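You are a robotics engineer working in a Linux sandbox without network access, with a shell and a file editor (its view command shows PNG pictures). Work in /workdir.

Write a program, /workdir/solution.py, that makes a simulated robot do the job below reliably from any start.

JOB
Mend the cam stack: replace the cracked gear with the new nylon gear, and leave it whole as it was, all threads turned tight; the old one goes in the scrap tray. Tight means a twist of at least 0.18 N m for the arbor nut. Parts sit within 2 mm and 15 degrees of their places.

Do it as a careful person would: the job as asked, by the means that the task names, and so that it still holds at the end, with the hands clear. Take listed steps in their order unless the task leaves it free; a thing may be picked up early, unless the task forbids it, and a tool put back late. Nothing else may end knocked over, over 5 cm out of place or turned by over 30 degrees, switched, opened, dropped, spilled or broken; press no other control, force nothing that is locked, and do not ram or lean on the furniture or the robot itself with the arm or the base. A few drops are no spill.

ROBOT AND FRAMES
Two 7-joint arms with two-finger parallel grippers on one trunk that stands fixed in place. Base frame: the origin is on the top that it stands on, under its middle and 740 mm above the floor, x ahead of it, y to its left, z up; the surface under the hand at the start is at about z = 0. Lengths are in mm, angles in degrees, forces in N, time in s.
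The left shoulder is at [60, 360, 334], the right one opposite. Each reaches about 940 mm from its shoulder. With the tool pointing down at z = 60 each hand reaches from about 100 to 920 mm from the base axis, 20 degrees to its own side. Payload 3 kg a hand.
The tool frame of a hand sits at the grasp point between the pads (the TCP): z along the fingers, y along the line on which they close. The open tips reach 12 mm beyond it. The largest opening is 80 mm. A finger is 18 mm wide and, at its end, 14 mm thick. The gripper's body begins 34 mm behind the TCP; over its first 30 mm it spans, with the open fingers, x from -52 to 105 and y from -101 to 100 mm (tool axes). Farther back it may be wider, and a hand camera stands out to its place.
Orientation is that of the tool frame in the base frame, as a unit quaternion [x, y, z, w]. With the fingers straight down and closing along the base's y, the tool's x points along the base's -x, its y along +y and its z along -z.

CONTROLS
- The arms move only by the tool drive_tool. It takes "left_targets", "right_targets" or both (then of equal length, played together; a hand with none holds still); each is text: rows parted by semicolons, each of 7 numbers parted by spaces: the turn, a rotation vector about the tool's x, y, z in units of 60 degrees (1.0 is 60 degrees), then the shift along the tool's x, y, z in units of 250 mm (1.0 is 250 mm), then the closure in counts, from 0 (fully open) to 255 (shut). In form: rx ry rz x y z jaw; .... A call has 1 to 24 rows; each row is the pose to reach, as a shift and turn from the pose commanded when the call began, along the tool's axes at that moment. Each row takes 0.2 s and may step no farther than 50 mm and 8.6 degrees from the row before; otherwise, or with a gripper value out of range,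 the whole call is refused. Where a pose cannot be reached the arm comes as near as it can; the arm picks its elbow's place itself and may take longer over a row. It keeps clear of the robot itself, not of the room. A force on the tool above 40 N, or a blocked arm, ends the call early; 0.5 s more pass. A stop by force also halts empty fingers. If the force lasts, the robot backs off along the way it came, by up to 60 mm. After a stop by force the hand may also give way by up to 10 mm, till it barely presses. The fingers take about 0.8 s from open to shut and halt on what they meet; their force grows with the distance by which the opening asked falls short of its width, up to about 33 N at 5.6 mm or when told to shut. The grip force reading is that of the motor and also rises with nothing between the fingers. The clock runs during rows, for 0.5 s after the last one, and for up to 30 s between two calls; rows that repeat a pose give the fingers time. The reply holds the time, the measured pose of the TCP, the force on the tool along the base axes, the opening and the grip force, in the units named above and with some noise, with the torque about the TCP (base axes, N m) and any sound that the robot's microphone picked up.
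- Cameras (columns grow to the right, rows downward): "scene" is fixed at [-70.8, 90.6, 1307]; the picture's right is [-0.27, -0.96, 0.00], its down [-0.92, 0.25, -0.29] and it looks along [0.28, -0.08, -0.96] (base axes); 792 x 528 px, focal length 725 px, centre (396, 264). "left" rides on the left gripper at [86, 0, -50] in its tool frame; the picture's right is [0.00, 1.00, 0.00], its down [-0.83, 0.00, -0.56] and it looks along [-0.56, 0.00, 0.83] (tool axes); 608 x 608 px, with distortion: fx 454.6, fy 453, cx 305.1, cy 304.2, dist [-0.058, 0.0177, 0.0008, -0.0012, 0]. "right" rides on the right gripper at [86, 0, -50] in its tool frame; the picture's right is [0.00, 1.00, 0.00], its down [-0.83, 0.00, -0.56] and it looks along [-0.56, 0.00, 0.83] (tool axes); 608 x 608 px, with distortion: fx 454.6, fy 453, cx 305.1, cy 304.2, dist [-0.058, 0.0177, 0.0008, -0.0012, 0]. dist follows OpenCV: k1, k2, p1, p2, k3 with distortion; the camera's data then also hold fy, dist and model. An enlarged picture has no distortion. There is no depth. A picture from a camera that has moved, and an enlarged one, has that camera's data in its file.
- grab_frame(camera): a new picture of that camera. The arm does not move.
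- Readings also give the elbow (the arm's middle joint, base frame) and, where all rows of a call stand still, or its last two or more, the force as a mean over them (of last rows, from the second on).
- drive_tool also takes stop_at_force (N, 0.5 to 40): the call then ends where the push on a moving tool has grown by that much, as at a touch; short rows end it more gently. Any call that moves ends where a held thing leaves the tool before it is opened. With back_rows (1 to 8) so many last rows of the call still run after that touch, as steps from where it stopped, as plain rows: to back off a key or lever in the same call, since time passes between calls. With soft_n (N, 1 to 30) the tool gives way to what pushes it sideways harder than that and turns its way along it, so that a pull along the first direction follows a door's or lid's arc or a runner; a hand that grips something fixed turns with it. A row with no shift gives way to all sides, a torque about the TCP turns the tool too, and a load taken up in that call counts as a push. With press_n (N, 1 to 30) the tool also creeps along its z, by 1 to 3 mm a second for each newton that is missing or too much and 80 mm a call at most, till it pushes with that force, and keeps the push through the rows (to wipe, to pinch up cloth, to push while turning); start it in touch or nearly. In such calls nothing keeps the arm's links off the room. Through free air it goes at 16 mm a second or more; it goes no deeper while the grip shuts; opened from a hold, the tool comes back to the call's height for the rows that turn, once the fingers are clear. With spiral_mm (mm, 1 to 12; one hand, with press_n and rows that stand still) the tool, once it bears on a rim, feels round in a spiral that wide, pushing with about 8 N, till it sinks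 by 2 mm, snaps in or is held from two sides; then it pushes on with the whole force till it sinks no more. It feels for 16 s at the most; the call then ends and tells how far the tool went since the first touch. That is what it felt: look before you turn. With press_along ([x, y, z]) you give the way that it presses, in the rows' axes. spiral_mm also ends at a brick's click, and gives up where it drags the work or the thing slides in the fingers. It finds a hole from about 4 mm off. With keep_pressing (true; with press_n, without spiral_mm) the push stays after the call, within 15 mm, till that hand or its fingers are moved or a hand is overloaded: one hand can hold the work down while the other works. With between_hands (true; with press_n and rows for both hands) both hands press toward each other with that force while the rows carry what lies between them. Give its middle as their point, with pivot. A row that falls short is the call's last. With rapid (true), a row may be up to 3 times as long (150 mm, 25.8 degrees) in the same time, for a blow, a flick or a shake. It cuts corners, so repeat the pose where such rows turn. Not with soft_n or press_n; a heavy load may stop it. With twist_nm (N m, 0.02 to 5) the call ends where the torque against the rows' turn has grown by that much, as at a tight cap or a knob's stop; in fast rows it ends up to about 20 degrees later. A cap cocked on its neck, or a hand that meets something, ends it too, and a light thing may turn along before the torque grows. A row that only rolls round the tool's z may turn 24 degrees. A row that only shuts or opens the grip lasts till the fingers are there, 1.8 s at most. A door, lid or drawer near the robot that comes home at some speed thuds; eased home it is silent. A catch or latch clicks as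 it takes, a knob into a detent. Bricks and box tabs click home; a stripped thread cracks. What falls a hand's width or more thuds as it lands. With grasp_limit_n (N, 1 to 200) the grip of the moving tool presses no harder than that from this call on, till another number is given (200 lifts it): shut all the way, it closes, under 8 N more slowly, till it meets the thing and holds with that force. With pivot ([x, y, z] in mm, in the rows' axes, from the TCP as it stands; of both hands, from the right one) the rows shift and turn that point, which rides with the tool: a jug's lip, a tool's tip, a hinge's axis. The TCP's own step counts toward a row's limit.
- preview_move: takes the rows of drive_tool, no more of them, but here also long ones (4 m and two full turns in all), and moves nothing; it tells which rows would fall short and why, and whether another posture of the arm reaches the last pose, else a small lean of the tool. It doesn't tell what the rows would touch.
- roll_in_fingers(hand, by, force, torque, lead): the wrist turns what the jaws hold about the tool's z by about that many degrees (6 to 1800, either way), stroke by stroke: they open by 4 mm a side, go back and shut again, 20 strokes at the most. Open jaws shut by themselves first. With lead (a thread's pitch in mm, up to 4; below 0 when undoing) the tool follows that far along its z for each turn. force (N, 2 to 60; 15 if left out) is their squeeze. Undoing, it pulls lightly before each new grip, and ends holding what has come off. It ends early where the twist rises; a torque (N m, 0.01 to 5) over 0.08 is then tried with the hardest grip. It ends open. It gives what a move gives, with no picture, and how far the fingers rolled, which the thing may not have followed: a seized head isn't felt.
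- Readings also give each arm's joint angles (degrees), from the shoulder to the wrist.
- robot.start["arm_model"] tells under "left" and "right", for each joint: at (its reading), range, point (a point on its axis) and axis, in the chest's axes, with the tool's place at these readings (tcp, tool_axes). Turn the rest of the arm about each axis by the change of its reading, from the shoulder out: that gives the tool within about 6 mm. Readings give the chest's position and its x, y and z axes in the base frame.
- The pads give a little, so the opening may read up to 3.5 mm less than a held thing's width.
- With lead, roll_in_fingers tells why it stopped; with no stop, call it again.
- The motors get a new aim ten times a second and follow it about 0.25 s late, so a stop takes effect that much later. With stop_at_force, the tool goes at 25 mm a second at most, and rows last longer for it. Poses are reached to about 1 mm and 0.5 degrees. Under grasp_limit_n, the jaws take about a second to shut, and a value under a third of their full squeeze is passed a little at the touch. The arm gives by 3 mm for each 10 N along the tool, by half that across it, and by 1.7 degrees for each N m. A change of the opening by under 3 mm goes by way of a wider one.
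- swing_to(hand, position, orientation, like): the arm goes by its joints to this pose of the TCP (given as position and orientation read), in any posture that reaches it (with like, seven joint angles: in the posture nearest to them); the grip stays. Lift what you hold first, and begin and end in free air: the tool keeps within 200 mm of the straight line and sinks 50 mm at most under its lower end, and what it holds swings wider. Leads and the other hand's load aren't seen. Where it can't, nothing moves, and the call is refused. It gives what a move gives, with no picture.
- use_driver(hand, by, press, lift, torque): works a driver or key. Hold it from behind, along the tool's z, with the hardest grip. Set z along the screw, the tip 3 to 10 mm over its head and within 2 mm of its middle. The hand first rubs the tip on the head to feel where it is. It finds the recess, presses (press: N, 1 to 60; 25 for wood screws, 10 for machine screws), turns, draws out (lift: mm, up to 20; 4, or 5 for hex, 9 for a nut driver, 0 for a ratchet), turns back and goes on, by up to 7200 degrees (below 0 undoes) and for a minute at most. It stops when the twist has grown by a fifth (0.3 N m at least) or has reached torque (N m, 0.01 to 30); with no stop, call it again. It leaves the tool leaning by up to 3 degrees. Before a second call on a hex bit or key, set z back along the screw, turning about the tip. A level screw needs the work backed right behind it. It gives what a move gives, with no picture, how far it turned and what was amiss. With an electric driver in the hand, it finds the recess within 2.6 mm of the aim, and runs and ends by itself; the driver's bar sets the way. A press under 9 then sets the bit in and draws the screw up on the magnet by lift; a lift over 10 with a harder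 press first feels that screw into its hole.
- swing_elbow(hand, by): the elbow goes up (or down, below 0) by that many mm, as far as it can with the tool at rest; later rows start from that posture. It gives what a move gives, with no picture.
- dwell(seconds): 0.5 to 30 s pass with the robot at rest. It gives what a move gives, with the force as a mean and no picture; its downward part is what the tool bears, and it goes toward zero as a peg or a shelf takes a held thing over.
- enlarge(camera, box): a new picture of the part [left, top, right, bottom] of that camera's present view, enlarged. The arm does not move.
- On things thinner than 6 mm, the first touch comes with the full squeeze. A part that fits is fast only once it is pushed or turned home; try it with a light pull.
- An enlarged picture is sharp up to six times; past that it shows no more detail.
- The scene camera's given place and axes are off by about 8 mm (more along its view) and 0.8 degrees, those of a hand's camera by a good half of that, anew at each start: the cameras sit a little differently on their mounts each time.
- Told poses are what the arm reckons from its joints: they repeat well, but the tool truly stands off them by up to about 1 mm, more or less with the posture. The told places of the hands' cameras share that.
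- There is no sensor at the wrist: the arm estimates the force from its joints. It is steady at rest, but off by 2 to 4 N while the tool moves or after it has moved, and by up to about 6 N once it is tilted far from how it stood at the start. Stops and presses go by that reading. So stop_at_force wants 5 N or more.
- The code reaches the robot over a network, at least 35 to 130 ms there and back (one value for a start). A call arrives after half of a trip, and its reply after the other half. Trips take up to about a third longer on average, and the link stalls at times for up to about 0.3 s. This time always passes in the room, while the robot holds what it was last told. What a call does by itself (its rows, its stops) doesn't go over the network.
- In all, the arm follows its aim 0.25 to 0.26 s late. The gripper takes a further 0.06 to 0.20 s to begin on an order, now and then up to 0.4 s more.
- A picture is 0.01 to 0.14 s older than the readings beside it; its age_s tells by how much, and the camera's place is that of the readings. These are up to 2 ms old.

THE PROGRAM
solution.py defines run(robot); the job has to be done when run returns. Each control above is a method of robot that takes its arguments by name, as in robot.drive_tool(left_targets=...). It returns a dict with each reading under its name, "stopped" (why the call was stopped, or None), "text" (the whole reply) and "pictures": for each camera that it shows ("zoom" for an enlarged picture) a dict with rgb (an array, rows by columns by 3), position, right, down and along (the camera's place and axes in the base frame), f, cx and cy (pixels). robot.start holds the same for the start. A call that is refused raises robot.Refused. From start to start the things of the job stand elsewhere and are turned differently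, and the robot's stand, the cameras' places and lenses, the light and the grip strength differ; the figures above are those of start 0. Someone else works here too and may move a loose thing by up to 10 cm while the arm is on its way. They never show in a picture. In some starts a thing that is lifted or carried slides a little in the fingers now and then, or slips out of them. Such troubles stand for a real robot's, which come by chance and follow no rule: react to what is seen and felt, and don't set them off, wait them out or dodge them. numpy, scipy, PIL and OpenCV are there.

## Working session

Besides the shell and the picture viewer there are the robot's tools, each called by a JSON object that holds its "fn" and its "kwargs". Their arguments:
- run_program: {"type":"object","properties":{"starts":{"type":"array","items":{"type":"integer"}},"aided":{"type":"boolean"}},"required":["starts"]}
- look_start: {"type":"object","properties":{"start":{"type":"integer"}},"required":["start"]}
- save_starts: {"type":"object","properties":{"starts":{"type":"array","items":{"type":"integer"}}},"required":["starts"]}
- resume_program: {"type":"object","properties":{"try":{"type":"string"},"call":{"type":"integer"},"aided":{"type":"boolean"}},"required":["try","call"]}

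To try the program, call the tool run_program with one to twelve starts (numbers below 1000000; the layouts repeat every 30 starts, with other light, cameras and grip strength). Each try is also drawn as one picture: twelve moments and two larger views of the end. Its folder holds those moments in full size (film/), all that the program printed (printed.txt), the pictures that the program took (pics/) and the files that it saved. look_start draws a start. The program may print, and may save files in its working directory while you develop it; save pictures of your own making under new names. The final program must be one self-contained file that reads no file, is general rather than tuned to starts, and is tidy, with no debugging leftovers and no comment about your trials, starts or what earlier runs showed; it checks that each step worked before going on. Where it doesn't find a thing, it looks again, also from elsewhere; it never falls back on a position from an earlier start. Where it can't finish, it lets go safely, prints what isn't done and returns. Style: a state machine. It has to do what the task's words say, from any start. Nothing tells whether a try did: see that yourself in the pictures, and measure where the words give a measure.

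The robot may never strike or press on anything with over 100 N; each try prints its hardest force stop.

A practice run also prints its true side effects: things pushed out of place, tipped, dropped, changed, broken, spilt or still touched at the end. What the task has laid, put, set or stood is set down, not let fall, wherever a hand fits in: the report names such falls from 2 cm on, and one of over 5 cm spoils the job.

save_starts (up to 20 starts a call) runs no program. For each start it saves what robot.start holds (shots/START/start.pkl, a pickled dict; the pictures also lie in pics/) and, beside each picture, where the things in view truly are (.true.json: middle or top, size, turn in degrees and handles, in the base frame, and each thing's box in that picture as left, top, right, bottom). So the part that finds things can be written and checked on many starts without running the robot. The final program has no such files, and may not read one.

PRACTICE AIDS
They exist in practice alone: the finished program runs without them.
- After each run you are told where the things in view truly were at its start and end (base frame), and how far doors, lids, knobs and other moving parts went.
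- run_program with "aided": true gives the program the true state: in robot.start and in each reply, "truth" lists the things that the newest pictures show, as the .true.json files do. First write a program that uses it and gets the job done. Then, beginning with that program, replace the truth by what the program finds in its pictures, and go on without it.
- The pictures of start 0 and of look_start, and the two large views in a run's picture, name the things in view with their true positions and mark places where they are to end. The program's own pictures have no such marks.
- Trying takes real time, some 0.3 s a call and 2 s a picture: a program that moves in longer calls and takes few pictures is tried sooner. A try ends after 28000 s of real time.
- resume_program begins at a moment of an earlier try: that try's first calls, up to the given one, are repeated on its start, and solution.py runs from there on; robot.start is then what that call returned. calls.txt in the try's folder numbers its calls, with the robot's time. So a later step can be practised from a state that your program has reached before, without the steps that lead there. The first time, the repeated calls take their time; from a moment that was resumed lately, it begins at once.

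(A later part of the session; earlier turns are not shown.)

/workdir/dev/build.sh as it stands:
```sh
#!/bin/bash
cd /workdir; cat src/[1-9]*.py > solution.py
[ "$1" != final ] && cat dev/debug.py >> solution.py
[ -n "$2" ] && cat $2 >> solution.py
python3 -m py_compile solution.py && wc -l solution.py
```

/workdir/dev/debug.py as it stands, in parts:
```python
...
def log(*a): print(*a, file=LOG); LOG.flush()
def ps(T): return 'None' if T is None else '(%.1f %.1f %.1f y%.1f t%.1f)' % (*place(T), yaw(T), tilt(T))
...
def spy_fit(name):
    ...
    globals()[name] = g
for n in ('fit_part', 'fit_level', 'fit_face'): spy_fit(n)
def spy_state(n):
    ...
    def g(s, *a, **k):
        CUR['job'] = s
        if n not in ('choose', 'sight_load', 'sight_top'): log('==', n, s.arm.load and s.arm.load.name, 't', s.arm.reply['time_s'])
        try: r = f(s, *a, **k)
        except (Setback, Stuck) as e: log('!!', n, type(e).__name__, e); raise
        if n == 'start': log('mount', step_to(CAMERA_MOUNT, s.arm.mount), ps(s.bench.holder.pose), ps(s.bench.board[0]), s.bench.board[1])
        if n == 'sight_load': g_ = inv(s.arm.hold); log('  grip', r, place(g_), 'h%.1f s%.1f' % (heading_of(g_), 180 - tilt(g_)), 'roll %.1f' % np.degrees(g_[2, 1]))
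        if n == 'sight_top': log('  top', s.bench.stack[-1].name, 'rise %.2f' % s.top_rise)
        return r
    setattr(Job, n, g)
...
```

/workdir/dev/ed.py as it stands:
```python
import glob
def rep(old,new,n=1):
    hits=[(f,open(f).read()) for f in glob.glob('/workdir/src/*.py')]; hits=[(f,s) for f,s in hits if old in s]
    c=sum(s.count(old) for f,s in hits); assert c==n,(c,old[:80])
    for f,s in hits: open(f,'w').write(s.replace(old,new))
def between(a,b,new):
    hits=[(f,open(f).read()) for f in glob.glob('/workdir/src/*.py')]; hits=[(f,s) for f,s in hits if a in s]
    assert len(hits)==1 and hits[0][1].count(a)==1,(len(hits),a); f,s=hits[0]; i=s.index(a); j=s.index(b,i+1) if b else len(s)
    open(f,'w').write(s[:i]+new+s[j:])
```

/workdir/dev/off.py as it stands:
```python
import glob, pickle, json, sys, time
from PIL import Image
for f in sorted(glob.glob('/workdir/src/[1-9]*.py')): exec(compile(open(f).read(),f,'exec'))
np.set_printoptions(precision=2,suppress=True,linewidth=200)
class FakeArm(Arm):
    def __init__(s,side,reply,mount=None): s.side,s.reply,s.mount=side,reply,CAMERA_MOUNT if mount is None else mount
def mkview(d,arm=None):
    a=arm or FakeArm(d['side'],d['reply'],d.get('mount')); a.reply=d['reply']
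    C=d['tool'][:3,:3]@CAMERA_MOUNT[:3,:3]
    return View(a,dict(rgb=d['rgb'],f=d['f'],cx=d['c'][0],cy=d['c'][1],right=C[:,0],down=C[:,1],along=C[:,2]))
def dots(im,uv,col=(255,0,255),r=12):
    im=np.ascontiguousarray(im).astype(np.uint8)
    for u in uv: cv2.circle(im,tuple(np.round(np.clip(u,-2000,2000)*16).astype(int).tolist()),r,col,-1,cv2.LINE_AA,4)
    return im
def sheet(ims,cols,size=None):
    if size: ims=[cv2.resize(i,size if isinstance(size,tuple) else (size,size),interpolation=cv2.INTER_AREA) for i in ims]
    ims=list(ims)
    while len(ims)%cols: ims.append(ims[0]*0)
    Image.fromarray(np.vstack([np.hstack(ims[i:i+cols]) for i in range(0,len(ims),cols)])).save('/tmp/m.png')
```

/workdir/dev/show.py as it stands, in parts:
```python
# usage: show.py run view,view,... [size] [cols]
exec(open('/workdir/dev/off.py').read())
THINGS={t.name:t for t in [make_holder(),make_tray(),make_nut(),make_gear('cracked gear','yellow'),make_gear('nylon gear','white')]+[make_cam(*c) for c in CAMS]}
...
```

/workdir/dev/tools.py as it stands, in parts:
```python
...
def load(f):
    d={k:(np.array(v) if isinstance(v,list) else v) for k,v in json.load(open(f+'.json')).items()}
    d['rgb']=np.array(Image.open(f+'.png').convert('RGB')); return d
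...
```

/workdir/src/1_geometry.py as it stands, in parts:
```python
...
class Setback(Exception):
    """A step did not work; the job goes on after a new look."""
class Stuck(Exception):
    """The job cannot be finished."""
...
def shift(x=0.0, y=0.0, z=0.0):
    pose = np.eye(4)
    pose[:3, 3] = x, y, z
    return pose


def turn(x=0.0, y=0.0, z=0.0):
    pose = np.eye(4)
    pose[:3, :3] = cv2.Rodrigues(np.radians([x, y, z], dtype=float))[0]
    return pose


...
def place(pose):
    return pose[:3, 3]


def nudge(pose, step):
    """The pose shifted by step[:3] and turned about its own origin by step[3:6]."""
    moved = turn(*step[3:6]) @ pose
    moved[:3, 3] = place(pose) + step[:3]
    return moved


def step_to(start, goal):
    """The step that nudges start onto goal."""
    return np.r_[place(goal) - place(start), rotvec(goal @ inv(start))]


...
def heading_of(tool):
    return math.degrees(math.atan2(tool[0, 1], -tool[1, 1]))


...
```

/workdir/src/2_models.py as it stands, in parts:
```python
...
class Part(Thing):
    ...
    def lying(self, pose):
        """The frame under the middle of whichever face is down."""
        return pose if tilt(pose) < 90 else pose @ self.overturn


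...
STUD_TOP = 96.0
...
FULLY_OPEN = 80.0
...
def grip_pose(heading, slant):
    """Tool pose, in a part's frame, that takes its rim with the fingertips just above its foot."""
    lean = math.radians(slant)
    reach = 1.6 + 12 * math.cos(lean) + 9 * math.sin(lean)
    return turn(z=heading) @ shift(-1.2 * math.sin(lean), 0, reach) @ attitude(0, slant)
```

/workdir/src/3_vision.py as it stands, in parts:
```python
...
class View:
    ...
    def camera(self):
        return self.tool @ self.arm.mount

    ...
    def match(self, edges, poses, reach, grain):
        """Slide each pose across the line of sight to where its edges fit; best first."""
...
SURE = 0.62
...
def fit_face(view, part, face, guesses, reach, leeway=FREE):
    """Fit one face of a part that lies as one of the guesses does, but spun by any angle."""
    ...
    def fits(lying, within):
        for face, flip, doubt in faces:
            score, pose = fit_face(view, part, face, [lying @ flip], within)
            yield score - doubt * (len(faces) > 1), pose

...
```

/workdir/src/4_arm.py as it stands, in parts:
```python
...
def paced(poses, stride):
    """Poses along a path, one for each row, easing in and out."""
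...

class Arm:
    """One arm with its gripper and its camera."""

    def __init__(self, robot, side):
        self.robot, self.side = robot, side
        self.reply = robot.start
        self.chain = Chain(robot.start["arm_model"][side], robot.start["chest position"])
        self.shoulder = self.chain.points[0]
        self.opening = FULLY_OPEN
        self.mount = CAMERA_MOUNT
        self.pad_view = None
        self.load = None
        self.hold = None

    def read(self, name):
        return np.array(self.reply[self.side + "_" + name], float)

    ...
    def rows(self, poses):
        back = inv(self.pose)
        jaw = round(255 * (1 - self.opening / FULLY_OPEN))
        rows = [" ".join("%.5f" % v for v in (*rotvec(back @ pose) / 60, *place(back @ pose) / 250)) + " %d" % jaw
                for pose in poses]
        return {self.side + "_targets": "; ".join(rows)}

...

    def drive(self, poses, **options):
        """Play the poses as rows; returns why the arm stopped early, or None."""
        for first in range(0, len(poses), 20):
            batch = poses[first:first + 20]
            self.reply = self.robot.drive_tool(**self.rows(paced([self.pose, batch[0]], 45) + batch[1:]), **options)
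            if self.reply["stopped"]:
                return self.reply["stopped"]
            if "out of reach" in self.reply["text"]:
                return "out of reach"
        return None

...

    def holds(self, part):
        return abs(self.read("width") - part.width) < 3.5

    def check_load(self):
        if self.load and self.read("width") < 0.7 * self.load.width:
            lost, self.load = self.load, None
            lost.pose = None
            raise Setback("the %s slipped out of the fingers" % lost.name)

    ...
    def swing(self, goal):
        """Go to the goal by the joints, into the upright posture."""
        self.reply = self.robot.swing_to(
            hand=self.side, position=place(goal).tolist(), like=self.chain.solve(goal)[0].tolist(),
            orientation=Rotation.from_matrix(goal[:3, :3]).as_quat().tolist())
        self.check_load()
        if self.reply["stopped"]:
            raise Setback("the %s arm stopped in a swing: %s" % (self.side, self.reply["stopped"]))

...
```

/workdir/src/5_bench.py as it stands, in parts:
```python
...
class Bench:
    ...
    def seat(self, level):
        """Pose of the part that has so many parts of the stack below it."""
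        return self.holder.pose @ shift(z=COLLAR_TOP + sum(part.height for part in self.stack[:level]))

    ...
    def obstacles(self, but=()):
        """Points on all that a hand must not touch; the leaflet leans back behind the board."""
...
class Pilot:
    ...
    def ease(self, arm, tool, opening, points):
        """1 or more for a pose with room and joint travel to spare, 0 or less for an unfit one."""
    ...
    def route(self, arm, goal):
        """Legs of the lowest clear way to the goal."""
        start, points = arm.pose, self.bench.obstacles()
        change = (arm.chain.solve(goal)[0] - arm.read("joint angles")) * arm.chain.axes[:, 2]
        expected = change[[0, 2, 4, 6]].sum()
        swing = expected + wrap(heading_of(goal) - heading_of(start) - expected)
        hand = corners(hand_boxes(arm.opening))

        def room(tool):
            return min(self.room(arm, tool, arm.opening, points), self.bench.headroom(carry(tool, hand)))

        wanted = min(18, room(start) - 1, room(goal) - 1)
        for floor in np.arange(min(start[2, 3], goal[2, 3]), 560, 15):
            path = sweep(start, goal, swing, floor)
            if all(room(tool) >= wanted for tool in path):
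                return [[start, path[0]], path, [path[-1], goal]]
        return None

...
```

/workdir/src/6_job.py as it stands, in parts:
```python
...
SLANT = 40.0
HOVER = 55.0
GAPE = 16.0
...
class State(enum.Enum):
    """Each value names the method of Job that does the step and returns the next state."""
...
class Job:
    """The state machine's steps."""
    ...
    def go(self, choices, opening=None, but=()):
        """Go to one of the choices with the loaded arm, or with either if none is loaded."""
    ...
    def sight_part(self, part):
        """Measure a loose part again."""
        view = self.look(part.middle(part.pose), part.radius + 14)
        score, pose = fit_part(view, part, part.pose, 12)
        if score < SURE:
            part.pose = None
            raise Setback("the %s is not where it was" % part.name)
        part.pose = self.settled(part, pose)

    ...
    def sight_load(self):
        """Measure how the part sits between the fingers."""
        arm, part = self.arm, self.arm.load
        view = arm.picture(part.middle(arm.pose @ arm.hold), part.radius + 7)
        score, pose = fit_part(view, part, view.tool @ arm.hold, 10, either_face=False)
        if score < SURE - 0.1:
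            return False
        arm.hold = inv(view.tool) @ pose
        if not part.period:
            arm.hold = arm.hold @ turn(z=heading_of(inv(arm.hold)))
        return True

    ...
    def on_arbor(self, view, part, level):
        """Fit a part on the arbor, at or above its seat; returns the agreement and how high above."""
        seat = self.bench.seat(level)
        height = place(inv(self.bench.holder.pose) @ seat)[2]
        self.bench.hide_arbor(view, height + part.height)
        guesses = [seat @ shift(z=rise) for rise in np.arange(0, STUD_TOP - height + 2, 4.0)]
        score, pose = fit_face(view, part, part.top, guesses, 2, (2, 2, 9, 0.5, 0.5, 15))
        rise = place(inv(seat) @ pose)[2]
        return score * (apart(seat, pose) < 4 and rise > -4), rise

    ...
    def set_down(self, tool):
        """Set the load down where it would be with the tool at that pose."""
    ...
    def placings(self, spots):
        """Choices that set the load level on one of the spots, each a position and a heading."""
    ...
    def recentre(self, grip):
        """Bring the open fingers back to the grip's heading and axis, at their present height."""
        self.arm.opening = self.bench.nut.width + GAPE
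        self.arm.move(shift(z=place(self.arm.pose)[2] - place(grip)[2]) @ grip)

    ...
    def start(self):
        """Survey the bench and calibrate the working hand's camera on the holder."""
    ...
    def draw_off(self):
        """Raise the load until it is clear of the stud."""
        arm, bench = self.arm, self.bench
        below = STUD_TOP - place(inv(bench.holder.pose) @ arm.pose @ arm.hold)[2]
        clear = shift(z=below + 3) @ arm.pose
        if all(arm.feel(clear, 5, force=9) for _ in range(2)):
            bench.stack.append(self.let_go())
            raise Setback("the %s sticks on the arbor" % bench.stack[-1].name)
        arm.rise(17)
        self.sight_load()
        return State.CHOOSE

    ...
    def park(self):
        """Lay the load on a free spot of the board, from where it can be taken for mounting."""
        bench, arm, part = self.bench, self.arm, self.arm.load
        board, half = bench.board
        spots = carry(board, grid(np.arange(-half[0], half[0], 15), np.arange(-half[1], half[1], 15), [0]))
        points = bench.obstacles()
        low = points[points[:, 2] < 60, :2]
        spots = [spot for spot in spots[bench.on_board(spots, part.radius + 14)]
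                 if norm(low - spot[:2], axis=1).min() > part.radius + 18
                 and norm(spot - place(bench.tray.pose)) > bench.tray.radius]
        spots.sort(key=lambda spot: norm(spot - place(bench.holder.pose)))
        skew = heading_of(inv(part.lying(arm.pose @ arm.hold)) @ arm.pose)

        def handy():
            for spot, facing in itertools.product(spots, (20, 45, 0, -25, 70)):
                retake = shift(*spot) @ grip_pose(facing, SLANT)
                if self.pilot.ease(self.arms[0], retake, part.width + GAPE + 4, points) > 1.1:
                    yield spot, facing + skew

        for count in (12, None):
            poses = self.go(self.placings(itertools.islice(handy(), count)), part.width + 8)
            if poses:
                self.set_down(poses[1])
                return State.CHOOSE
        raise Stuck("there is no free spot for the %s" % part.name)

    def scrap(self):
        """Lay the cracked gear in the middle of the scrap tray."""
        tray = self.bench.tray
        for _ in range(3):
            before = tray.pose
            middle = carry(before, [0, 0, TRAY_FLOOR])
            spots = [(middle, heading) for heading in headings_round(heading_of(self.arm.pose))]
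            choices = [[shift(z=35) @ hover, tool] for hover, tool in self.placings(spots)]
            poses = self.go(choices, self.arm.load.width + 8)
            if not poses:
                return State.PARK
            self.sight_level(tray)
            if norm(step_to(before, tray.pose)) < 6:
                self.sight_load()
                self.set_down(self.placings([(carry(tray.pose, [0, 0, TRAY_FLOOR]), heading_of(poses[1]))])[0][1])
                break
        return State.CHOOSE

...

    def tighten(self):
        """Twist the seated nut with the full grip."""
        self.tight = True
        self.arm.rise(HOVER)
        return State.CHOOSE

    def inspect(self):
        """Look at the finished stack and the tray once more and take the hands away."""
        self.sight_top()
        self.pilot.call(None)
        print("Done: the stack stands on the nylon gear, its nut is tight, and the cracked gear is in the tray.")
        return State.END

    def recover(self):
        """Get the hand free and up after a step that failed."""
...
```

```bash
cd /workdir; grep -v "^    drive" runs/013_start0/log.txt | cut -c1-240 | head -130
```

```text
== start None t 0.0
  v1 fit_level arbor holder 0.69 (270.6 21.1 11.1 y-0.3 t0.0) 0.6s
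  v2 fit_level arbor holder 0.68 (270.0 21.4 11.3 y-0.3 t0.0) 0.0s
  v1 fit_level scrap tray 0.95 (345.0 -153.7 11.3 y179.7 t0.0) 0.2s
  v3 fit_level scrap tray 0.95 (346.1 -153.7 11.1 y179.7 t0.0) 0.0s
  v4 fit_part nylon gear 0.87 (370.1 27.0 13.1 y-164.6 t0.3) 0.1s
mount [ 2.99 -0.43  2.14  0.17  0.18 -0.33] (270.4 20.1 11.3 y-0.1 t0.0) (295.0 21.0 11.0 y0.0 t0.0) [150. 318.]
== unscrew None t 20.2
  v10 fit_level arbor holder 0.86 (270.1 20.7 11.1 y-0.2 t0.0) 0.0s
  v10 fit_face arbor nut 0.87 (270.4 20.7 97.5 y-0.2 t0.1) 0.0s
  top arbor nut rise 2.33
    roll_ r t95.4 {'by': -810, 'forc': 30, 'lead': -1.25} [270.5, 20.3, 113.1] h25.2 s0.7 F [0.7, -0.1, 2.9] Tz -0.01 w 42.0 q [20, 8, 38, 150, -11, 24, -136]  ['fingers rolled: -810.0', 'strokes: 6']
    roll_ r t164.3 {'by': -810, 'forc': 30, 'lead': -1.25} [270.0, 20.1, 115.4] h25.9 s0.5 F [1.6, -0.2, 0.7] Tz -0.01 w 42.1 q [1, 12, 56, 149, -23, 27, -128]  ['fingers rolled: -810.0', 'strokes: 6']
    roll_ r t218.7 {'by': -810, 'forc': 30, 'lead': -1.25} [270.2, 19.3, 122.5] h115.8 s0.6 F [0.1, -1.5, 0.6] Tz -0.25 w 27.2 q [-22, 28, 77, 146, -50, 38, -199] it has come off its thread and is still held ['fingers rolled: -720.0', 'stro
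  v11 fit_part arbor nut 0.69 (270.8 18.8 127.4 y115.8 t0.1) 0.3s
  grip True [ 0.15  0.02 13.82] h-0.0 s0.6 roll 0.2
== park arbor nut t 221.4
  v12 fit_part arbor nut 0.67 (210.4 121.1 16.6 y-25.0 t0.2) 0.3s
== lift_off None t 237.5
  v13 fit_level arbor holder 0.87 (269.6 20.3 11.1 y0.4 t0.0) 0.0s
  v13 fit_face red cam 0.49 (270.3 20.3 86.3 y0.5 t0.1) 0.1s
  v13 fit_face blue cam 0.38 (270.9 20.1 88.5 y89.4 t0.0) 0.1s
  v13 fit_face green cam 0.53 (270.1 20.4 85.7 y0.5 t0.0) 0.1s
  v13 fit_face black cam 0.91 (269.8 20.4 84.1 y0.5 t0.0) 0.1s
  top black cam rise 0.04
  v14 fit_part black cam 0.92 (269.8 20.0 128.1 y0.6 t0.4) 0.1s
  grip True [-1.17 -0.   15.89] h0.2 s39.9 roll 0.4
== park black cam t 251.5
  v15 fit_part black cam 0.93 (310.2 168.9 11.3 y-24.8 t0.0) 0.1s
== lift_off None t 264.4
  v16 fit_level arbor holder 0.84 (269.4 20.1 11.2 y0.4 t0.0) 0.0s
  v16 fit_face red cam 0.53 (269.4 20.3 73.1 y0.6 t0.1) 0.1s
  v16 fit_face blue cam 0.49 (269.3 20.3 72.6 y0.7 t0.0) 0.1s
  v16 fit_face green cam 0.93 (269.6 20.3 73.5 y0.6 t0.1) 0.1s
  top green cam rise 0.29
  v17 fit_part green cam 0.92 (270.2 20.1 127.4 y0.4 t0.2) 0.1s
  grip True [-1.32 -0.05 16.47] h0.2 s40.0 roll 0.1
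== park green cam t 279.4
  v18 fit_part green cam 0.97 (264.8 242.9 11.3 y19.6 t0.2) 0.2s
== lift_off None t 293.0
  v19 fit_level arbor holder 0.84 (269.4 20.1 11.0 y0.4 t0.0) 0.0s
  v19 fit_face red cam 0.44 (269.7 20.2 62.9 y0.3 t0.0) 0.1s
  v19 fit_face blue cam 0.95 (269.7 20.2 62.6 y0.5 t0.0) 0.1s
  top blue cam rise 0.55
  v20 fit_part blue cam 0.95 (269.3 19.8 127.0 y0.6 t0.3) 0.1s
  grip True [-0.63 -0.06 16.17] h-0.2 s40.0 roll -0.3
== park blue cam t 308.1
  v21 fit_part blue cam 0.98 (400.6 227.8 11.6 y20.0 t0.1) 0.1s
== lift_off None t 322.3
  v22 fit_level arbor holder 0.84 (269.6 20.3 11.1 y0.4 t0.0) 0.0s
  v22 fit_face red cam 0.80 (269.8 20.4 51.9 y40.5 t0.0) 0.1s
  top red cam rise 0.77
  v23 fit_part red cam 0.91 (269.2 19.5 126.7 y-0.1 t0.3) 0.1s
  grip True [-0.21 -0.04 16.65] h0.2 s39.6 roll 0.1
== park red cam t 337.7
!! park Stuck there is no free spot for the red cam
== give_up red cam t 337.7
```

```bash
cd /workdir; awk '/^== park arbor/,/^== lift_off None t 264/' runs/013_start0/log.txt | grep drive | cut -c10-170; grep drive runs/013_start0/log.txt | tail -9 | cut -c10-170
cat > /tmp/t.py <<'E'
exec(open('/workdir/dev/off.py').read())
class Rb: start=pickle.load(open('/workdir/shots/0/start.pkl','rb'))
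ims=[]
for hx,hy in ((270,-30),(270,20),(270,120),(320,120)):
    J=Job(Rb); b=J.bench; b.holder.pose=shift(hx,hy,11); b.tray.pose=shift(hx+75,hy-175,11); b.board=shift(hx+25,hy,11),np.array([150,320.])
    pts=b.obstacles(); print(hx,hy)
    for x in range(hx+140,hx-100,-20):
        print(''.join(str(min(9,int(5*max(0,max(J.pilot.ease(J.arm,shift(x,y,11)@grip_pose(f,40),66,pts) for f in (20,45,0,-25,70,-60)))))).replace('0','.') for y in range(hy+280,hy-290,-20)))
E
python3 /tmp/t.py | pr -4 -t -w 140
```

```text
 r t227.6  [205.5, 120.8, 139.9] h-21.9 s0.6 F [2.1, -2.8, 1.8] Tz -0.03 w 27.2 q [19, 19, 52, 136, -25, 35, -67]  
 r t229.4  [205.2, 123.3, 79.4] h-25.5 s0.6 F [0.5, -0.2, 1.2] Tz 0.07 w 27.2 q [28, 27, 41, 134, -36, 30, -56]  
 r t231.0  [205.0, 122.8, 45.9] h-25.0 s0.6 F [0.7, -0.8, 1.2] Tz -0.08 w 27.2 q [32, 32, 36, 132, -42, 27, -53]  
 r t232.8 {'stop': 7} [205.2, 123.2, 28.7] h-25.0 s0.6 F [-0.1, 0.3, 4.2] Tz -0.04 w 27.2 q [34, 34, 34, 131, -44, 26, -51]  
 r t234.6 {'stop': 7} [205.6, 123.5, 25.2] h-25.0 s0.7 F [-0.5, -1.5, 3.0] Tz -0.05 w 27.2 q [35, 35, 33, 131, -45, 25, -50] stopped in row 5 (right hand): the f
 r t235.9  [205.6, 123.5, 25.2] h-25.0 s0.7 F [-0.6, -1.5, 2.7] Tz -0.06 w 35.1 q [35, 35, 33, 131, -45, 25, -50]  
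 r t237.5  [204.9, 123.0, 80.2] h-25.0 s0.6 F [0.8, 0.0, 0.3] Tz -0.08 w 35.1 q [28, 27, 41, 134, -36, 30, -56]  
 r t241.5  [269.7, 20.7, 157.9] h-0.1 s40.0 F [0.6, -0.3, 0.4] Tz -0.07 w 79.9 q [27, 0, 42, 151, -74, 38, -47]  
 r t243.8  [268.5, 20.7, 153.6] h0.2 s40.0 F [2.8, -0.9, -0.7] Tz 0.11 w 62.0 q [27, 0, 42, 151, -75, 38, -46]  
 r t244.7  [268.4, 20.1, 116.0] h0.4 s40.0 F [0.5, -0.8, 1.8] Tz 0.08 w 62.0 q [27, 9, 41, 149, -85, 42, -37]  
 r t246.1 {'stop': 8} [269.5, 20.2, 103.5] h0.2 s40.0 F [0.6, -1.0, 3.2] Tz 0.18 w 62.0 q [28, 12, 40, 148, -88, 44, -35]  
 r t247.1 {'stop': 8} [268.7, 20.7, 100.3] h0.8 s40.0 F [0.3, -0.7, 2.1] Tz 0.15 w 62.0 q [28, 13, 40, 148, -89, 44, -35]  
 r t248.8  [268.8, 20.5, 100.3] h0.8 s40.0 F [0.0, -0.8, 2.0] Tz 0.15 w 45.9 q [28, 13, 40, 148, -89, 44, -35]  
 r t250.6 {'stop': 9} [268.3, 20.6, 126.3] h0.8 s40.0 F [0.2, -3.3, -0.2] Tz 0.1 w 45.9 q [27, 7, 42, 150, -83, 41, -40]  
 r t251.5  [268.6, 19.9, 144.0] h0.8 s40.0 F [0.5, -1.7, 0.0] Tz -0.01 w 45.9 q [27, 2, 42, 151, -78, 39, -44]  
 r t256.5  [309.4, 168.9, 81.9] h-25.0 s39.7 F [0.5, -1.8, 2.7] Tz 0.14 w 45.9 q [43, 40, 35, 110, -69, 69, -36]  
 r t258.1  [309.2, 168.7, 48.0] h-24.7 s40.0 F [-0.2, -2.9, 0.6] Tz 0.31 w 45.9 q [44, 45, 34, 108, -72, 69, -34]  
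 r t260.1 {'stop': 7} [308.8, 168.2, 30.6] h-25.3 s40.0 F [0.7, -1.9, 1.8] Tz 0.2 w 45.9 q [45, 47, 33, 107, -73, 69, -33]  
 r t261.6 {'stop': 7} [309.2, 169.1, 27.3] h-24.4 s40.0 F [2.5, -1.2, 4.3] Tz 0.22 w 45.9 q [45, 47, 32, 107, -74, 68, -32]  
 r t262.8  [309.0, 169.5, 26.7] h-24.4 s40.0 F [1.7, -0.1, 3.3] Tz 0.14 w 53.9 q [45, 47, 32, 107, -74, 68, -32]  
 r t264.4  [309.5, 168.5, 81.2] h-24.4 s40.0 F [1.8, -1.6, 1.2] Tz -0.06 w 53.9 q [43, 40, 35, 110, -70, 69, -36]  
 r t322.3  [399.4, 226.9, 81.4] h20.0 s40.2 F [0.9, -0.2, 0.0] Tz -0.13 w 53.9 q [32, 44, 34, 107, -100, 42, -63]  
 r t326.3  [269.8, 20.6, 157.8] h0.6 s40.1 F [1.0, 0.2, 0.1] Tz -0.13 w 79.9 q [24, 0, 45, 151, -74, 38, -47]  
 r t328.2  [268.0, 19.8, 153.8] h0.5 s40.1 F [2.5, -1.8, -0.6] Tz 0.12 w 61.9 q [24, 0, 45, 151, -75, 38, -46]  
 r t329.8  [269.1, 20.7, 82.5] h0.6 s39.6 F [0.6, -1.4, 3.0] Tz 0.18 w 61.9 q [26, 18, 42, 147, -92, 47, -32]  
 r t331.1 {'stop': 8} [268.3, 20.8, 70.9] h0.2 s40.1 F [0.0, -0.9, 2.9] Tz 0.17 w 61.9 q [27, 20, 41, 146, -95, 48, -30]  
 r t332.3 {'stop': 8} [269.1, 19.4, 68.1] h0.2 s40.1 F [-0.1, 0.6, 1.0] Tz 0.11 w 61.9 q [27, 21, 41, 146, -95, 48, -29]  
 r t333.7  [269.3, 19.7, 67.9] h0.2 s39.9 F [0.5, -0.6, 1.4] Tz 0.1 w 45.9 q [27, 21, 41, 146, -95, 49, -30]  
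 r t336.7 {'stop': 9} [268.9, 19.6, 126.7] h0.2 s39.9 F [-0.5, -1.9, -0.1] Tz 0.04 w 45.9 q [24, 7, 44, 150, -82, 42, -40]  
 r t337.7  [268.9, 19.5, 143.3] h0.2 s39.9 F [1.7, -2.1, -0.3] Tz -0.02 w 45.9 q [24, 3, 45, 151, -78, 40, -44]  
270 -30				   270 20			      270 120				 320 120
9999999991..................3	   9999999991..................3      9999999991...................	 4999999991..................3
99999999444..........1....1.2	   99999999444..........1....1.2      99999999444..........1......1	 99999999444..........1......2
9999999997...............2.14	   9999999997...............2.14      9999999687...............2.16	 9999999467...............2.17
9999999992..............12112	   9999999992..............12213      9999998562..............12215	 9999999492..............12218
9999999991..............1..11	   9999999991..........11..12122      9999832441..........11..16634	 9999998591..........11..16636
9999999992.............111...	   9999999892...........3.11221.      .999931122...........3.112433	 9999996672...........3.112465
9999999991...................	   9999993791.............2.....      .499982..................2322	 9999984551.............3.2454
9999998992...........1.......	   9999973372...........321....1      .155671..............33654323	 5999973242...........33666543
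9999997993...........21......	   2999989843..........33221..1.      ..243122............155555432	 .59998221...........588765554
999999599862........1121.....	   219997993762........2324311..      ......1..............21232432	 .2699732.........22.498776543
69999956982......21.2121.....	   ..1999996783........211421...      .......1.................2114	 ..4436393.......3443687998765
.69999513..........1.31......	   ...19999945.............21...      ........1.2999...............	 ....3234717999212111135876544
```

```bash
cd /workdir; python3 - <<'E'
exec(open('/workdir/dev/ed.py').read())
rep('''class Arm:
    """One arm with its gripper and its camera."""
''','''class Aim:
    """Estimate of the commanded pose. Rows count from it, and friction scatters the tool round it."""

    SCATTER = np.diag([0.45] * 3 + [0.25] * 3) ** 2

    def __init__(self, measured):
        self.pose, self.doubt = measured, 3 * self.SCATTER

    def advance(self, goal):
        lever = np.eye(6)
        lever[:3, 3:] = np.radians(np.cross(np.eye(3), place(goal) - place(self.pose))).T
        self.pose, self.doubt = goal, lever @ self.doubt @ lever.T + 0.01 * self.SCATTER

    def correct(self, measured):
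        miss = step_to(self.pose, measured)
        if miss @ inv(self.doubt + self.SCATTER) @ miss > 40:
            self.doubt = self.doubt + 9 * self.SCATTER
        gain = self.doubt @ inv(self.doubt + self.SCATTER)
        self.pose, self.doubt = nudge(self.pose, gain @ miss), self.doubt - gain @ self.doubt


class Arm:
    """One arm with its gripper and its camera."""
''')
rep("        self.opening = FULLY_OPEN\n        self.mount","        self.aim = Aim(self.pose)\n        self.opening = FULLY_OPEN\n        self.mount")
rep("        back = inv(self.pose)\n        jaw","        back = inv(self.aim.pose)\n        jaw")
between("        for first in range(0, len(poses), 20):","    def holds(self",'''        while poses:
            poses = paced([self.aim.pose, poses[0]], 48) + poses[1:]
            batch, poses = poses[:21], poses[21:]
            self.reply = self.robot.drive_tool(**self.rows(batch), **options)
            self.aim.advance(batch[-1])
            if self.reply["stopped"] or "out of reach" in self.reply["text"]:
                self.aim = Aim(self.pose)
                return self.reply["stopped"] or "out of reach"
        return None

    def follow(self, *legs):
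        """Move through free air along the legs, each a list of poses."""
        poses = [pose for leg in legs for pose in paced(leg, 30 if self.load else 44)]
        stopped = self.drive(poses + poses[-1:])
        self.check_load()
        if stopped:
            raise Setback("the %s arm stopped on its way: %s" % (self.side, stopped))
        self.aim.correct(self.pose)

    def move(self, goal):
        self.follow([self.aim.pose, goal])

    def rise(self, height):
        self.move(shift(z=height) @ self.aim.pose)

    def feel(self, goal, stride, force):
        """Move slowly toward the goal; True if a touch ended the move."""
        start = self.aim.pose
        step = step_to(start, goal)
        count = math.ceil(max(norm(step[:3]) / stride, norm(step[3:]) / 4, 1))
        stopped = self.drive([nudge(start, step * (k + 1) / count) for k in range(count)], stop_at_force=force)
        self.check_load()
        return bool(stopped)

    def set_jaws(self, opening):
        self.opening = min(opening, FULLY_OPEN)
        self.drive([self.aim.pose] * 2)

''')
rep("""**options)
        return self.reply["stopped"]

    def swing""","""**options)
        self.aim = Aim(self.pose)
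        return self.reply["stopped"]

    def swing""")
rep(""".as_quat().tolist())
""",""".as_quat().tolist())
        self.aim = Aim(self.pose)
""")
rep("start, points = arm.pose, self.bench.obstacles()","start, points = arm.aim.pose, self.bench.obstacles()")
rep("clear = shift(z=below + 3) @ arm.pose","clear = shift(z=below + 3) @ arm.aim.pose")
rep("""        guesses = [seat @ shift(z=rise) for rise in np.arange(0, STUD_TOP - height + 2, 4.0)]
        score, pose = fit_face(view, part, part.top, guesses, 2, (2, 2, 9, 0.5, 0.5, 15))
""","""        guesses = [seat @ shift(z=rise) @ turn(z=spin)
                   for rise in np.arange(0, STUD_TOP - height + 2, 3.0) for spin in (-5, -2.5, 0, 2.5, 5)]
        score, pose = fit_pose(view, part.edges, view.match(part.edges, guesses, 2, 0.6)[0], (2, 2, 9, 0.5, 0.5, 9))
""")
rep("""        if score < SURE - 0.1:
            self.top_rise""","""        if score < SURE:
            self.top_rise""")
between("        spots.sort(key","    def scrap(self)",'''        # The far rows fill first, so that the hand need not reach over what is parked.
        spots.sort(key=lambda spot: norm(spot - place(bench.holder.pose)) - 3 * spot[0])
        skew = heading_of(inv(part.lying(arm.pose @ arm.hold)) @ arm.pose)

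        def handy(least):
            for spot, facing in itertools.product(spots, (10, 35, -20, 60, -50)):
                retake = shift(*spot) @ grip_pose(facing, SLANT)
                if self.pilot.ease(self.arms[0], retake, part.width + GAPE, points) > least:
                    yield spot, facing + skew

        for least, count in ((1.3, 15), (1.3, None), (0.3, None)):
            poses = self.go(self.placings(itertools.islice(handy(least), count)), part.width + 8)
            if poses:
                self.set_down(poses[1])
                return State.CHOOSE
        raise Stuck("there is no free spot for the %s" % part.name)

''')
between("    def tighten(self):","    def inspect",'''    def tighten(self):
        """Twist the seated nut with the full grip."""
        arm = self.arm
        for _ in range(3):
            start = arm.aim.pose
            arm.set_jaws(0)
            for k in range(8):
                arm.drive([arm.aim.pose @ turn(z=2), arm.aim.pose @ turn(z=4)])
            self.recentre(start) if not arm.set_jaws(44) else 0
        self.tight = True
        self.arm.rise(HOVER)
        return State.CHOOSE

''')
s=open('/workdir/dev/debug.py').read()
s=s.replace("for n in ('fit_part', 'fit_level', 'fit_face'): spy_fit(n)","""for n in ('fit_part', 'fit_level'): spy_fit(n)
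_fp = fit_pose
def fit_pose(*a, **k): CUR['last'] = r = _fp(*a, **k); return r
_oa = Job.on_arbor
def oa(s, view, part, level):
    r = _oa(s, view, part, level); view.fits.append(('fit_face', part.name, (s.bench.seat(level),), {}, CUR['last'], np.packbits(view.hidden)))
    log('  v%d on_arbor' % view.n, part.name, '%.2f rise %.2f' % r, ps(inv(s.bench.holder.pose) @ CUR['last'][1])); return r
Job.on_arbor = oa""").replace("        if n == 'sight_top': log('  top', s.bench.stack[-1].name, 'rise %.2f' % s.top_rise)\n","")
open('/workdir/dev/debug.py','w').write(s)
E
dev/build.sh
```

```text
1520 solution.py
```

{"fn": "run_program", "kwargs": {"starts": [0,5,9], "aided": true}}

```text
start 0: the program ran to its end; ended at 1516 s after 1024 calls; force stops 0; side effects: cams gear is still touched; picture: runs/014_start0/film.png
truly, at the start (base frame, mm): nylon gear middle [370.0, 26.0, 20.0], turned 106.0 degrees; pattern cam middle [270.0, 20.0, 56.0], turned -90.0 degrees; pattern cam middle [270.0, 20.0, 67.0], turned -90.0 degrees; pattern cam middle [270.0, 20.0, 78.0], turned -90.0 degrees; pattern cam middle [270.0, 20.0, 89.0], turned -90.0 degrees; arbor nut middle [270.0, 20.0, 102.0], turned -90.0 degrees; cracked gear middle [270.0, 20.0, 42.0], turned -90.0 degrees; cams scrap top [345.0, -155.0, 15.0], turned -90.0 degrees; cam stack leaflet middle [565.0, 20.0, 133.0], turned -90.0 degrees; cam stack job board middle [295.0, 20.0, 6.0], turned -90.0 degrees; scrap tray middle [345.0, -155.0, 20.0], turned -90.0 degrees; cam arbor holder middle [270.0, 20.0, 59.0], turned -90.0 degrees
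truly, at the end (base frame, mm): nylon gear middle [399.0, 123.0, 55.0], turned -55.0 degrees; pattern cam middle [190.0, 197.0, 17.0], turned -55.0 degrees; pattern cam middle [280.0, 288.0, 17.0], turned -55.0 degrees; pattern cam middle [250.0, 138.0, 17.0], turned -140.0 degrees; pattern cam middle [325.0, 198.0, 17.0], turned -55.0 degrees; arbor nut middle [369.0, 221.0, 19.0], turned -75.0 degrees; cracked gear middle [344.0, -153.0, 24.0], turned -90.0 degrees; cams scrap top [345.0, -153.0, 15.0], turned -90.0 degrees; cam stack job board middle [295.0, 20.0, 6.0], turned -90.0 degrees; cam arbor holder middle [270.0, 20.0, 59.0], turned -90.0 degrees; cam stack leaflet middle [565.0, 20.0, 133.0], turned -90.0 degrees; scrap tray middle [345.0, -153.0, 20.0], turned -90.0 degrees
Cannot go on: the job makes no headway
Not done
cpu 252

start 5: the program ran to its end; ended at 842 s after 374 calls; force stops 0; side effects: none; picture: runs/014_start5/film.png
truly, at the start (base frame, mm): nylon gear middle [129.0, -76.0, 16.0], turned -124.0 degrees; pattern cam middle [270.0, 120.0, 56.0], turned -90.0 degrees; pattern cam middle [270.0, 120.0, 67.0], turned -90.0 degrees; pattern cam middle [270.0, 120.0, 78.0], turned -90.0 degrees; pattern cam middle [270.0, 120.0, 89.0], turned -90.0 degrees; arbor nut middle [270.0, 120.0, 102.0], turned -90.0 degrees; cracked gear middle [270.0, 120.0, 42.0], turned -90.0 degrees; cam stack leaflet middle [564.0, 199.0, 133.0], turned -89.0 degrees
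truly, at the end (base frame, mm): nylon gear middle [270.0, 119.0, 42.0], turned -91.0 degrees; pattern cam middle [270.0, 119.0, 56.0], turned -91.0 degrees; pattern cam middle [270.0, 119.0, 67.0], turned -91.0 degrees; pattern cam middle [270.0, 119.0, 78.0], turned -91.0 degrees; pattern cam middle [269.0, 119.0, 89.0], turned -92.0 degrees; arbor nut middle [270.0, 119.0, 102.0], turned -66.0 degrees; cracked gear middle [264.0, -69.0, 24.0], turned -60.0 degrees; cams scrap top [267.0, -70.0, 15.0], turned 136.0 degrees
Done: the stack stands on the nylon gear, its nut is tight, and the cracked gear is in the tray.
cpu 28

start 9: the program ran to its end; ended at 253 s after 87 calls; force stops 0; side effects: cams nut is still touched; picture: runs/014_start9/film.png
truly, at the start (base frame, mm): nylon gear middle [146.0, -244.0, 20.0], turned 84.0 degrees; pattern cam middle [270.0, -30.0, 56.0], turned -90.0 degrees; pattern cam middle [270.0, -30.0, 67.0], turned -90.0 degrees; pattern cam middle [270.0, -30.0, 78.0], turned -90.0 degrees; pattern cam middle [270.0, -30.0, 89.0], turned -90.0 degrees; arbor nut middle [270.0, -30.0, 102.0], turned -90.0 degrees; cracked gear middle [270.0, -30.0, 42.0], turned -90.0 degrees; cams scrap top [299.0, -208.0, 15.0], turned -125.0 degrees; cam stack leaflet middle [565.0, -30.0, 133.0], turned -90.0 degrees; cam stack job board middle [295.0, -30.0, 6.0], turned -90.0 degrees; cam arbor holder middle [270.0, -30.0, 59.0], turned -90.0 degrees; scrap tray middle [299.0, -208.0, 20.0], turned -125.0 degrees
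truly, at the end (base frame, mm): nylon gear middle [146.0, -244.0, 20.0], turned 84.0 degrees; pattern cam middle [270.0, -30.0, 57.0], turned -90.0 degrees; pattern cam middle [270.0, -30.0, 68.0], turned -90.0 degrees; pattern cam middle [270.0, -30.0, 79.0], turned -90.0 degrees; pattern cam middle [270.0, -30.0, 90.0], turned -90.0 degrees; arbor nut middle [270.0, -29.0, 136.0], turned 12.0 degrees; cracked gear middle [270.0, -30.0, 42.0], turned -90.0 degrees; cams scrap top [299.0, -208.0, 15.0], turned -125.0 degrees; cam arbor holder middle [270.0, -30.0, 59.0], turned -90.0 degrees; cam stack job board middle [295.0, -30.0, 6.0], turned -90.0 degrees; scrap tray middle [299.0, -208.0, 20.0], turned -125.0 degrees; cam stack leaflet middle [565.0, -30.0, 133.0], turned -90.0 degrees
Setback: the left arm stopped on its way: out of reach
Cannot go on: there is no free spot for the arbor nut
Not done
cpu 18
```

```bash
cd /workdir; for s in 0 5 9; do echo S$s; grep -E "^(==|!!|mount)" runs/014_start$s/log.txt | cut -c1-200 | sed 's/ None//; s/^== //' | tr '\n' ';'; echo; done
```

```text
S0
start t 0.0;mount [ 2.95 -0.56  2.08  0.13  0.21 -0.37] (270.6 19.9 11.3 y-0.1 t0.0) (295.0 21.0 11.0 y0.0 t0.0) [150. 318.];unscrew t 20.2;park arbor nut t 220.9;lift_off t 241.5;park black cam t 256.2;lift_off t 268.6;park green cam t 282.6;lift_off t 295.1;park blue cam t 309.8;lift_off t 324.0;park red cam t 339.4;lift_off t 352.7;scrap cracked gear t 368.7;fetch t 380.4;park nylon gear t 390.6;fetch t 409.7;park nylon gear t 419.1;fetch t 432.5;park nylon gear t 442.0;fetch t 455.5;park nylon gear t 464.9;fetch t 478.2;park nylon gear t 487.2;fetch t 500.4;park nylon gear t 509.7;fetch t 522.9;park nylon gear t 532.3;fetch t 545.4;park nylon gear t 554.3;fetch t 567.9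;park nylon gear t 577.2;fetch t 590.5;park nylon gear t 599.4;fetch t 612.9;park nylon gear t 622.4;fetch t 635.6;park nylon gear t 646.1;fetch t 660.8;park nylon gear t 670.4;fetch t 685.4;park nylon gear t 695.4;fetch t 709.7;park nylon gear t 719.2;fetch t 733.6;park nylon gear t 743.2;fetch t 757.5;park nylon gear t 766.6;fetch t 781.4;park nylon gear t 790.6;fetch t 804.9;park nylon gear t 814.7;fetch t 828.9;park nylon gear t 838.3;fetch t 852.6;park nylon gear t 862.3;fetch t 876.7;park nylon gear t 886.1;fetch t 900.9;park nylon gear t 910.3;fetch t 925.1;park nylon gear t 934.8;fetch t 948.9;park nylon gear t 958.5;fetch t 972.8;park nylon gear t 982.5;fetch t 997.8;park nylon gear t 1007.2;fetch t 1021.8;park nylon gear t 1031.5;fetch t 1045.3;park nylon gear t 1054.7;fetch t 1068.9;park nylon gear t 1078.4;fetch t 1092.8;park nylon gear t 1102.2;fetch t 1116.7;park nylon gear t 1126.3;fetch t 1140.6;park nylon gear t 1149.9;fetch t 1164.7;park nylon gear t 1174.1;fetch t 1188.8;park nylon gear t 1198.5;fetch t 1212.9;park nylon gear t 1222.3;fetch t 1236.9;park nylon gear t 1246.2;fetch t 1260.8;park nylon gear t 1270.4;fetch t 1285.0;park nylon gear t 1294.5;fetch t 1307.0;park nylon gear t 1315.9;fetch t 1328.6;park nylon gear t 1337.8;fetch t 1350.8;park nylon gear t 1360.5;fetch t 1373.2;park nylon gear t 1382.4;fetch t 1395.2;park nylon gear t 1404.1;fetch t 1417.3;park nylon gear t 1426.6;fetch t 1439.1;park nylon gear t 1448.4;fetch t 1461.9;park nylon gear t 1471.1;fetch t 1484.3;park nylon gear t 1493.7;fetch t 1506.7;give_up nylon gear t 1515.9;
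S5
start t 0.0;mount [-3.43  1.71  1.75 -0.63 -0.37  0.3 ] (269.5 118.9 10.8 y-0.1 t0.0) (295.7 121.0 11.0 y0.3 t0.0) [149.95 320.65];unscrew t 20.4;park arbor nut t 220.1;lift_off t 240.2;park black cam t 253.9;lift_off t 269.3;park green cam t 286.1;lift_off t 299.8;park blue cam t 314.2;lift_off t 330.9;park red cam t 348.6;lift_off t 361.7;scrap cracked gear t 377.8;fetch t 389.5;park nylon gear t 411.0;fetch t 426.6;mount nylon gear t 443.2;fetch t 464.2;mount red cam t 474.8;fetch t 494.0;mount blue cam t 506.8;fetch t 529.9;mount green cam t 539.9;fetch t 559.2;mount black cam t 571.6;fetch t 592.2;mount arbor nut t 602.8;screw_down t 616.4;tighten t 791.2;inspect t 832.2;
S9
start t 0.0;mount [-4.02 -5.98  8.02 -0.38 -0.08 -0.06] (269.3 -31.4 11.4 y-0.1 t0.0) (293.0 -30.0 11.0 y0.0 t0.0) [150. 319.];unscrew t 20.5;!! unscrew Setback the left arm stopped on its way: out of reach;recover t 97.6;unscrew t 100.4;park arbor nut t 236.2;!! park Stuck there is no free spot for the arbor nut;give_up arbor nut t 236.2;
```

```bash
cd /workdir; echo S0; awk '/^== fetch None t 409/,/^== fetch None t 432/' runs/014_start0/log.txt | cut -c1-290 | head -9; awk '/^== scrap/,/^== fetch/' runs/014_start0/log.txt | cut -c1-150 | head -12; echo S9; awk '/^== unscrew/,0' runs/014_start9/log.txt | cut -c1-250 | head -22
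```

```text
S0
== fetch None t 409.7
   preview right hand would fall short: row 15, 16, 18 (row 15: joint 7 at its end (1 is at the shoulder); short by 0.0 mm and 33.0 degrees; another posture of the arm reaches the last pose)
    drive r t411.7  [400.3, 122.9, 80.7] h-160.9 s0.2 F [-0.1, 0.2, 0.2] Tz -0.08 w 67.5 q [39, 31, 16, 118, -14, 33, 45]  
  v33 fit_part nylon gear 0.85 (400.1 123.3 12.1 y34.8 t0.3) 0.1s
    drive r t412.9  [399.7, 123.3, 48.1] h-160.9 s0.2 F [1.5, -2.1, 0.1] Tz 0.1 w 67.5 q [40, 35, 14, 117, -16, 30, 46]  
    drive r t414.7 {'stop': 8} [400.8, 123.5, 28.7] h-160.9 s0.2 F [-0.7, -1.0, 2.9] Tz 0.07 w 67.5 q [41, 38, 13, 116, -17, 28, 47]  
    drive r t415.6 {'stop': 8} [400.7, 123.3, 25.8] h-160.9 s0.2 F [-1.0, -2.6, 1.0] Tz 0.05 w 67.5 q [41, 38, 13, 116, -17, 28, 47]  
    drive r t417.5  [400.8, 123.3, 25.8] h-160.9 s0.2 F [-1.0, -2.1, 1.0] Tz 0.03 w 50.5 q [41, 38, 13, 116, -17, 28, 47]  
    drive r t419.1  [400.5, 123.4, 60.4] h-160.9 s0.2 F [-1.1, -0.4, 0.1] Tz -0.19 w 50.5 q [40, 33, 15, 117, -15, 31, 46]  
== scrap cracked gear t 368.7
    drive r t372.1  [345.1, -153.4, 121.2] h-0.1 s39.5 F [1.5, -1.2, 1.1] Tz 0.27 w 51.1 q [16, -6, 22, 164, -118, 23, -28]  
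  v27 fit_level scrap tray 0.95 (345.1 -154.8 11.0 y-0.0 t0.0) 0.0s
  v28 fit_part cracked gear 0.84 (346.3 -153.3 105.4 y-0.1 t0.1) 0.1s
  grip True [-1.21 -0.1  15.81] h-0.1 s39.4 roll -0.5
    drive r t374.1  [344.2, -154.6, 51.6] h-0.1 s39.5 F [1.2, -2.9, 2.9] Tz 0.24 w 51.1 q [16, 11, 22, 160, -130, 36, -15]  
    drive r t375.9 {'stop': 7} [343.5, -154.6, 35.3] h-0.1 s39.5 F [1.0, 1.9, 1.3] Tz -0.01 w 51.1 q [17, 15, 22, 159, -132, 38, -13]  
    drive r t377.7 {'stop': 7} [343.5, -154.5, 31.4] h-0.2 s39.6 F [2.0, 0.5, 4.9] Tz 0.07 w 51.1 q [17, 16, 22, 159, -132, 39, -13]  
    drive r t378.9  [343.4, -154.9, 30.6] h-0.2 s39.5 F [-0.6, 1.2, 5.5] Tz 0.04 w 58.9 q [17, 16, 22, 159, -132, 39, -13]  
    drive r t380.4  [343.4, -154.9, 84.8] h-0.2 s39.6 F [-0.4, -1.9, 0.8] Tz -0.02 w 59.1 q [16, 3, 23, 162, -125, 30, -20]  
  v29 fit_part cracked gear 0.81 (345.0 -152.9 15.8 y-0.2 t0.1) 0.1s
== fetch None t 380.4
S9
== unscrew None t 20.5
    drive r t25.4  [268.8, -31.0, 158.7] h-30.1 s39.9 F [1.1, -1.0, 0.1] Tz 0.23 w 80.0 q [49, -1, 22, 151, -52, 53, -39]  
  v10 fit_level arbor holder 0.83 (269.3 -30.6 10.8 y-0.1 t0.0) 0.0s
  v10 on_arbor arbor nut 0.84 rise -0.27 (0.2 0.3 83.7 y5.0 t0.0)
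    drive r t30.1  [379.9, -395.9, 514.5] h-110.1 s0.2 F [0.1, -1.1, 0.8] Tz -0.12 w 80.0 q [21, -44, -17, 129, -12, 94, -62]  
    drive l t35.4  [285.7, 32.6, 188.7] h-39.4 s0.4 F [-0.1, -0.2, 0.0] Tz 0.12 w 43.0 q [92, -14, -38, 155, -14, 37, -153]  
    drive l t37.2  [269.2, -30.3, 132.3] h-65.0 s0.3 F [1.2, 0.0, -1.9] Tz 0.17 w 43.0 q [100, 5, -38, 148, 7, 27, -188]  
    drive l t38.4  [269.2, -30.2, 127.1] h-65.0 s0.3 F [1.5, 0.7, -0.5] Tz 0.13 w 43.0 q [100, 6, -37, 148, 8, 26, -189]  
    drive l t40.0 {'stop': 8} [268.9, -30.4, 111.0] h-65.0 s0.3 F [0.7, 0.7, -0.2] Tz 0.12 w 43.0 q [99, 10, -35, 148, 13, 24, -192]  
    drive l t41.0 {'stop': 8} [268.9, -30.5, 108.5] h-65.0 s0.3 F [0.1, 0.5, 0.1] Tz 0.1 w 43.0 q [98, 10, -34, 148, 14, 24, -193]  
    roll_ l t94.3 {'by': -810, 'forc': 30, 'lead': -1.25} [270.3, -29.6, 112.0] h-157.0 s0.6 F [1.6, 1.2, 0.1] Tz 0.0 w 42.2 q [82, 8, -19, 149, 7, 23, 79]  ['fingers rolled: -810.0', 'strokes: 5']
    drive l t97.6  [268.9, -31.0, 112.5] h-77.7 s0.1 F [0.6, 0.8, -1.3] Tz 0.06 w 43.2 q [147, 48, -78, 142, 68, 51, 119]  
!! unscrew Setback the left arm stopped on its way: out of reach
== recover None t 97.6
    drive l t98.8  [269.0, -31.0, 112.4] h-77.7 s0.1 F [0.3, 0.6, -1.2] Tz 0.1 w 51.1 q [147, 48, -78, 142, 68, 51, 119]  
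    drive l t100.4 {'stop': 15} [268.9, -30.7, 131.1] h-77.7 s0.1 F [1.2, 0.3, -0.5] Tz 0.1 w 51.1 q [150, 51, -83, 143, 68, 56, 119]  
== unscrew None t 100.4
    drive l t105.3  [364.0, 333.4, 456.8] h135.4 s0.3 F [-0.1, 0.9, -1.1] Tz -0.09 w 51.1 q [132, 59, -148, 139, 28, 95, -72]  
    drive l t107.1  [380.3, 396.1, 513.6] h110.0 s0.1 F [0.3, 0.4, 0.6] Tz 0.07 w 51.1 q [127, 50, -152, 128, 21, 98, -102]  
    drive r t111.6  [268.8, -30.5, 156.7] h-30.3 s39.9 F [1.4, -0.2, -0.1] Tz -0.06 w 80.0 q [46, -1, 25, 151, -52, 53, -38]  
  v12 fit_level arbor holder 0.84 (269.2 -30.7 10.4 y-0.1 t0.0) 0.0s
  v12 on_arbor arbor nut 0.83 rise 2.84 (0.3 0.3 86.8 y5.0 t0.0)
```

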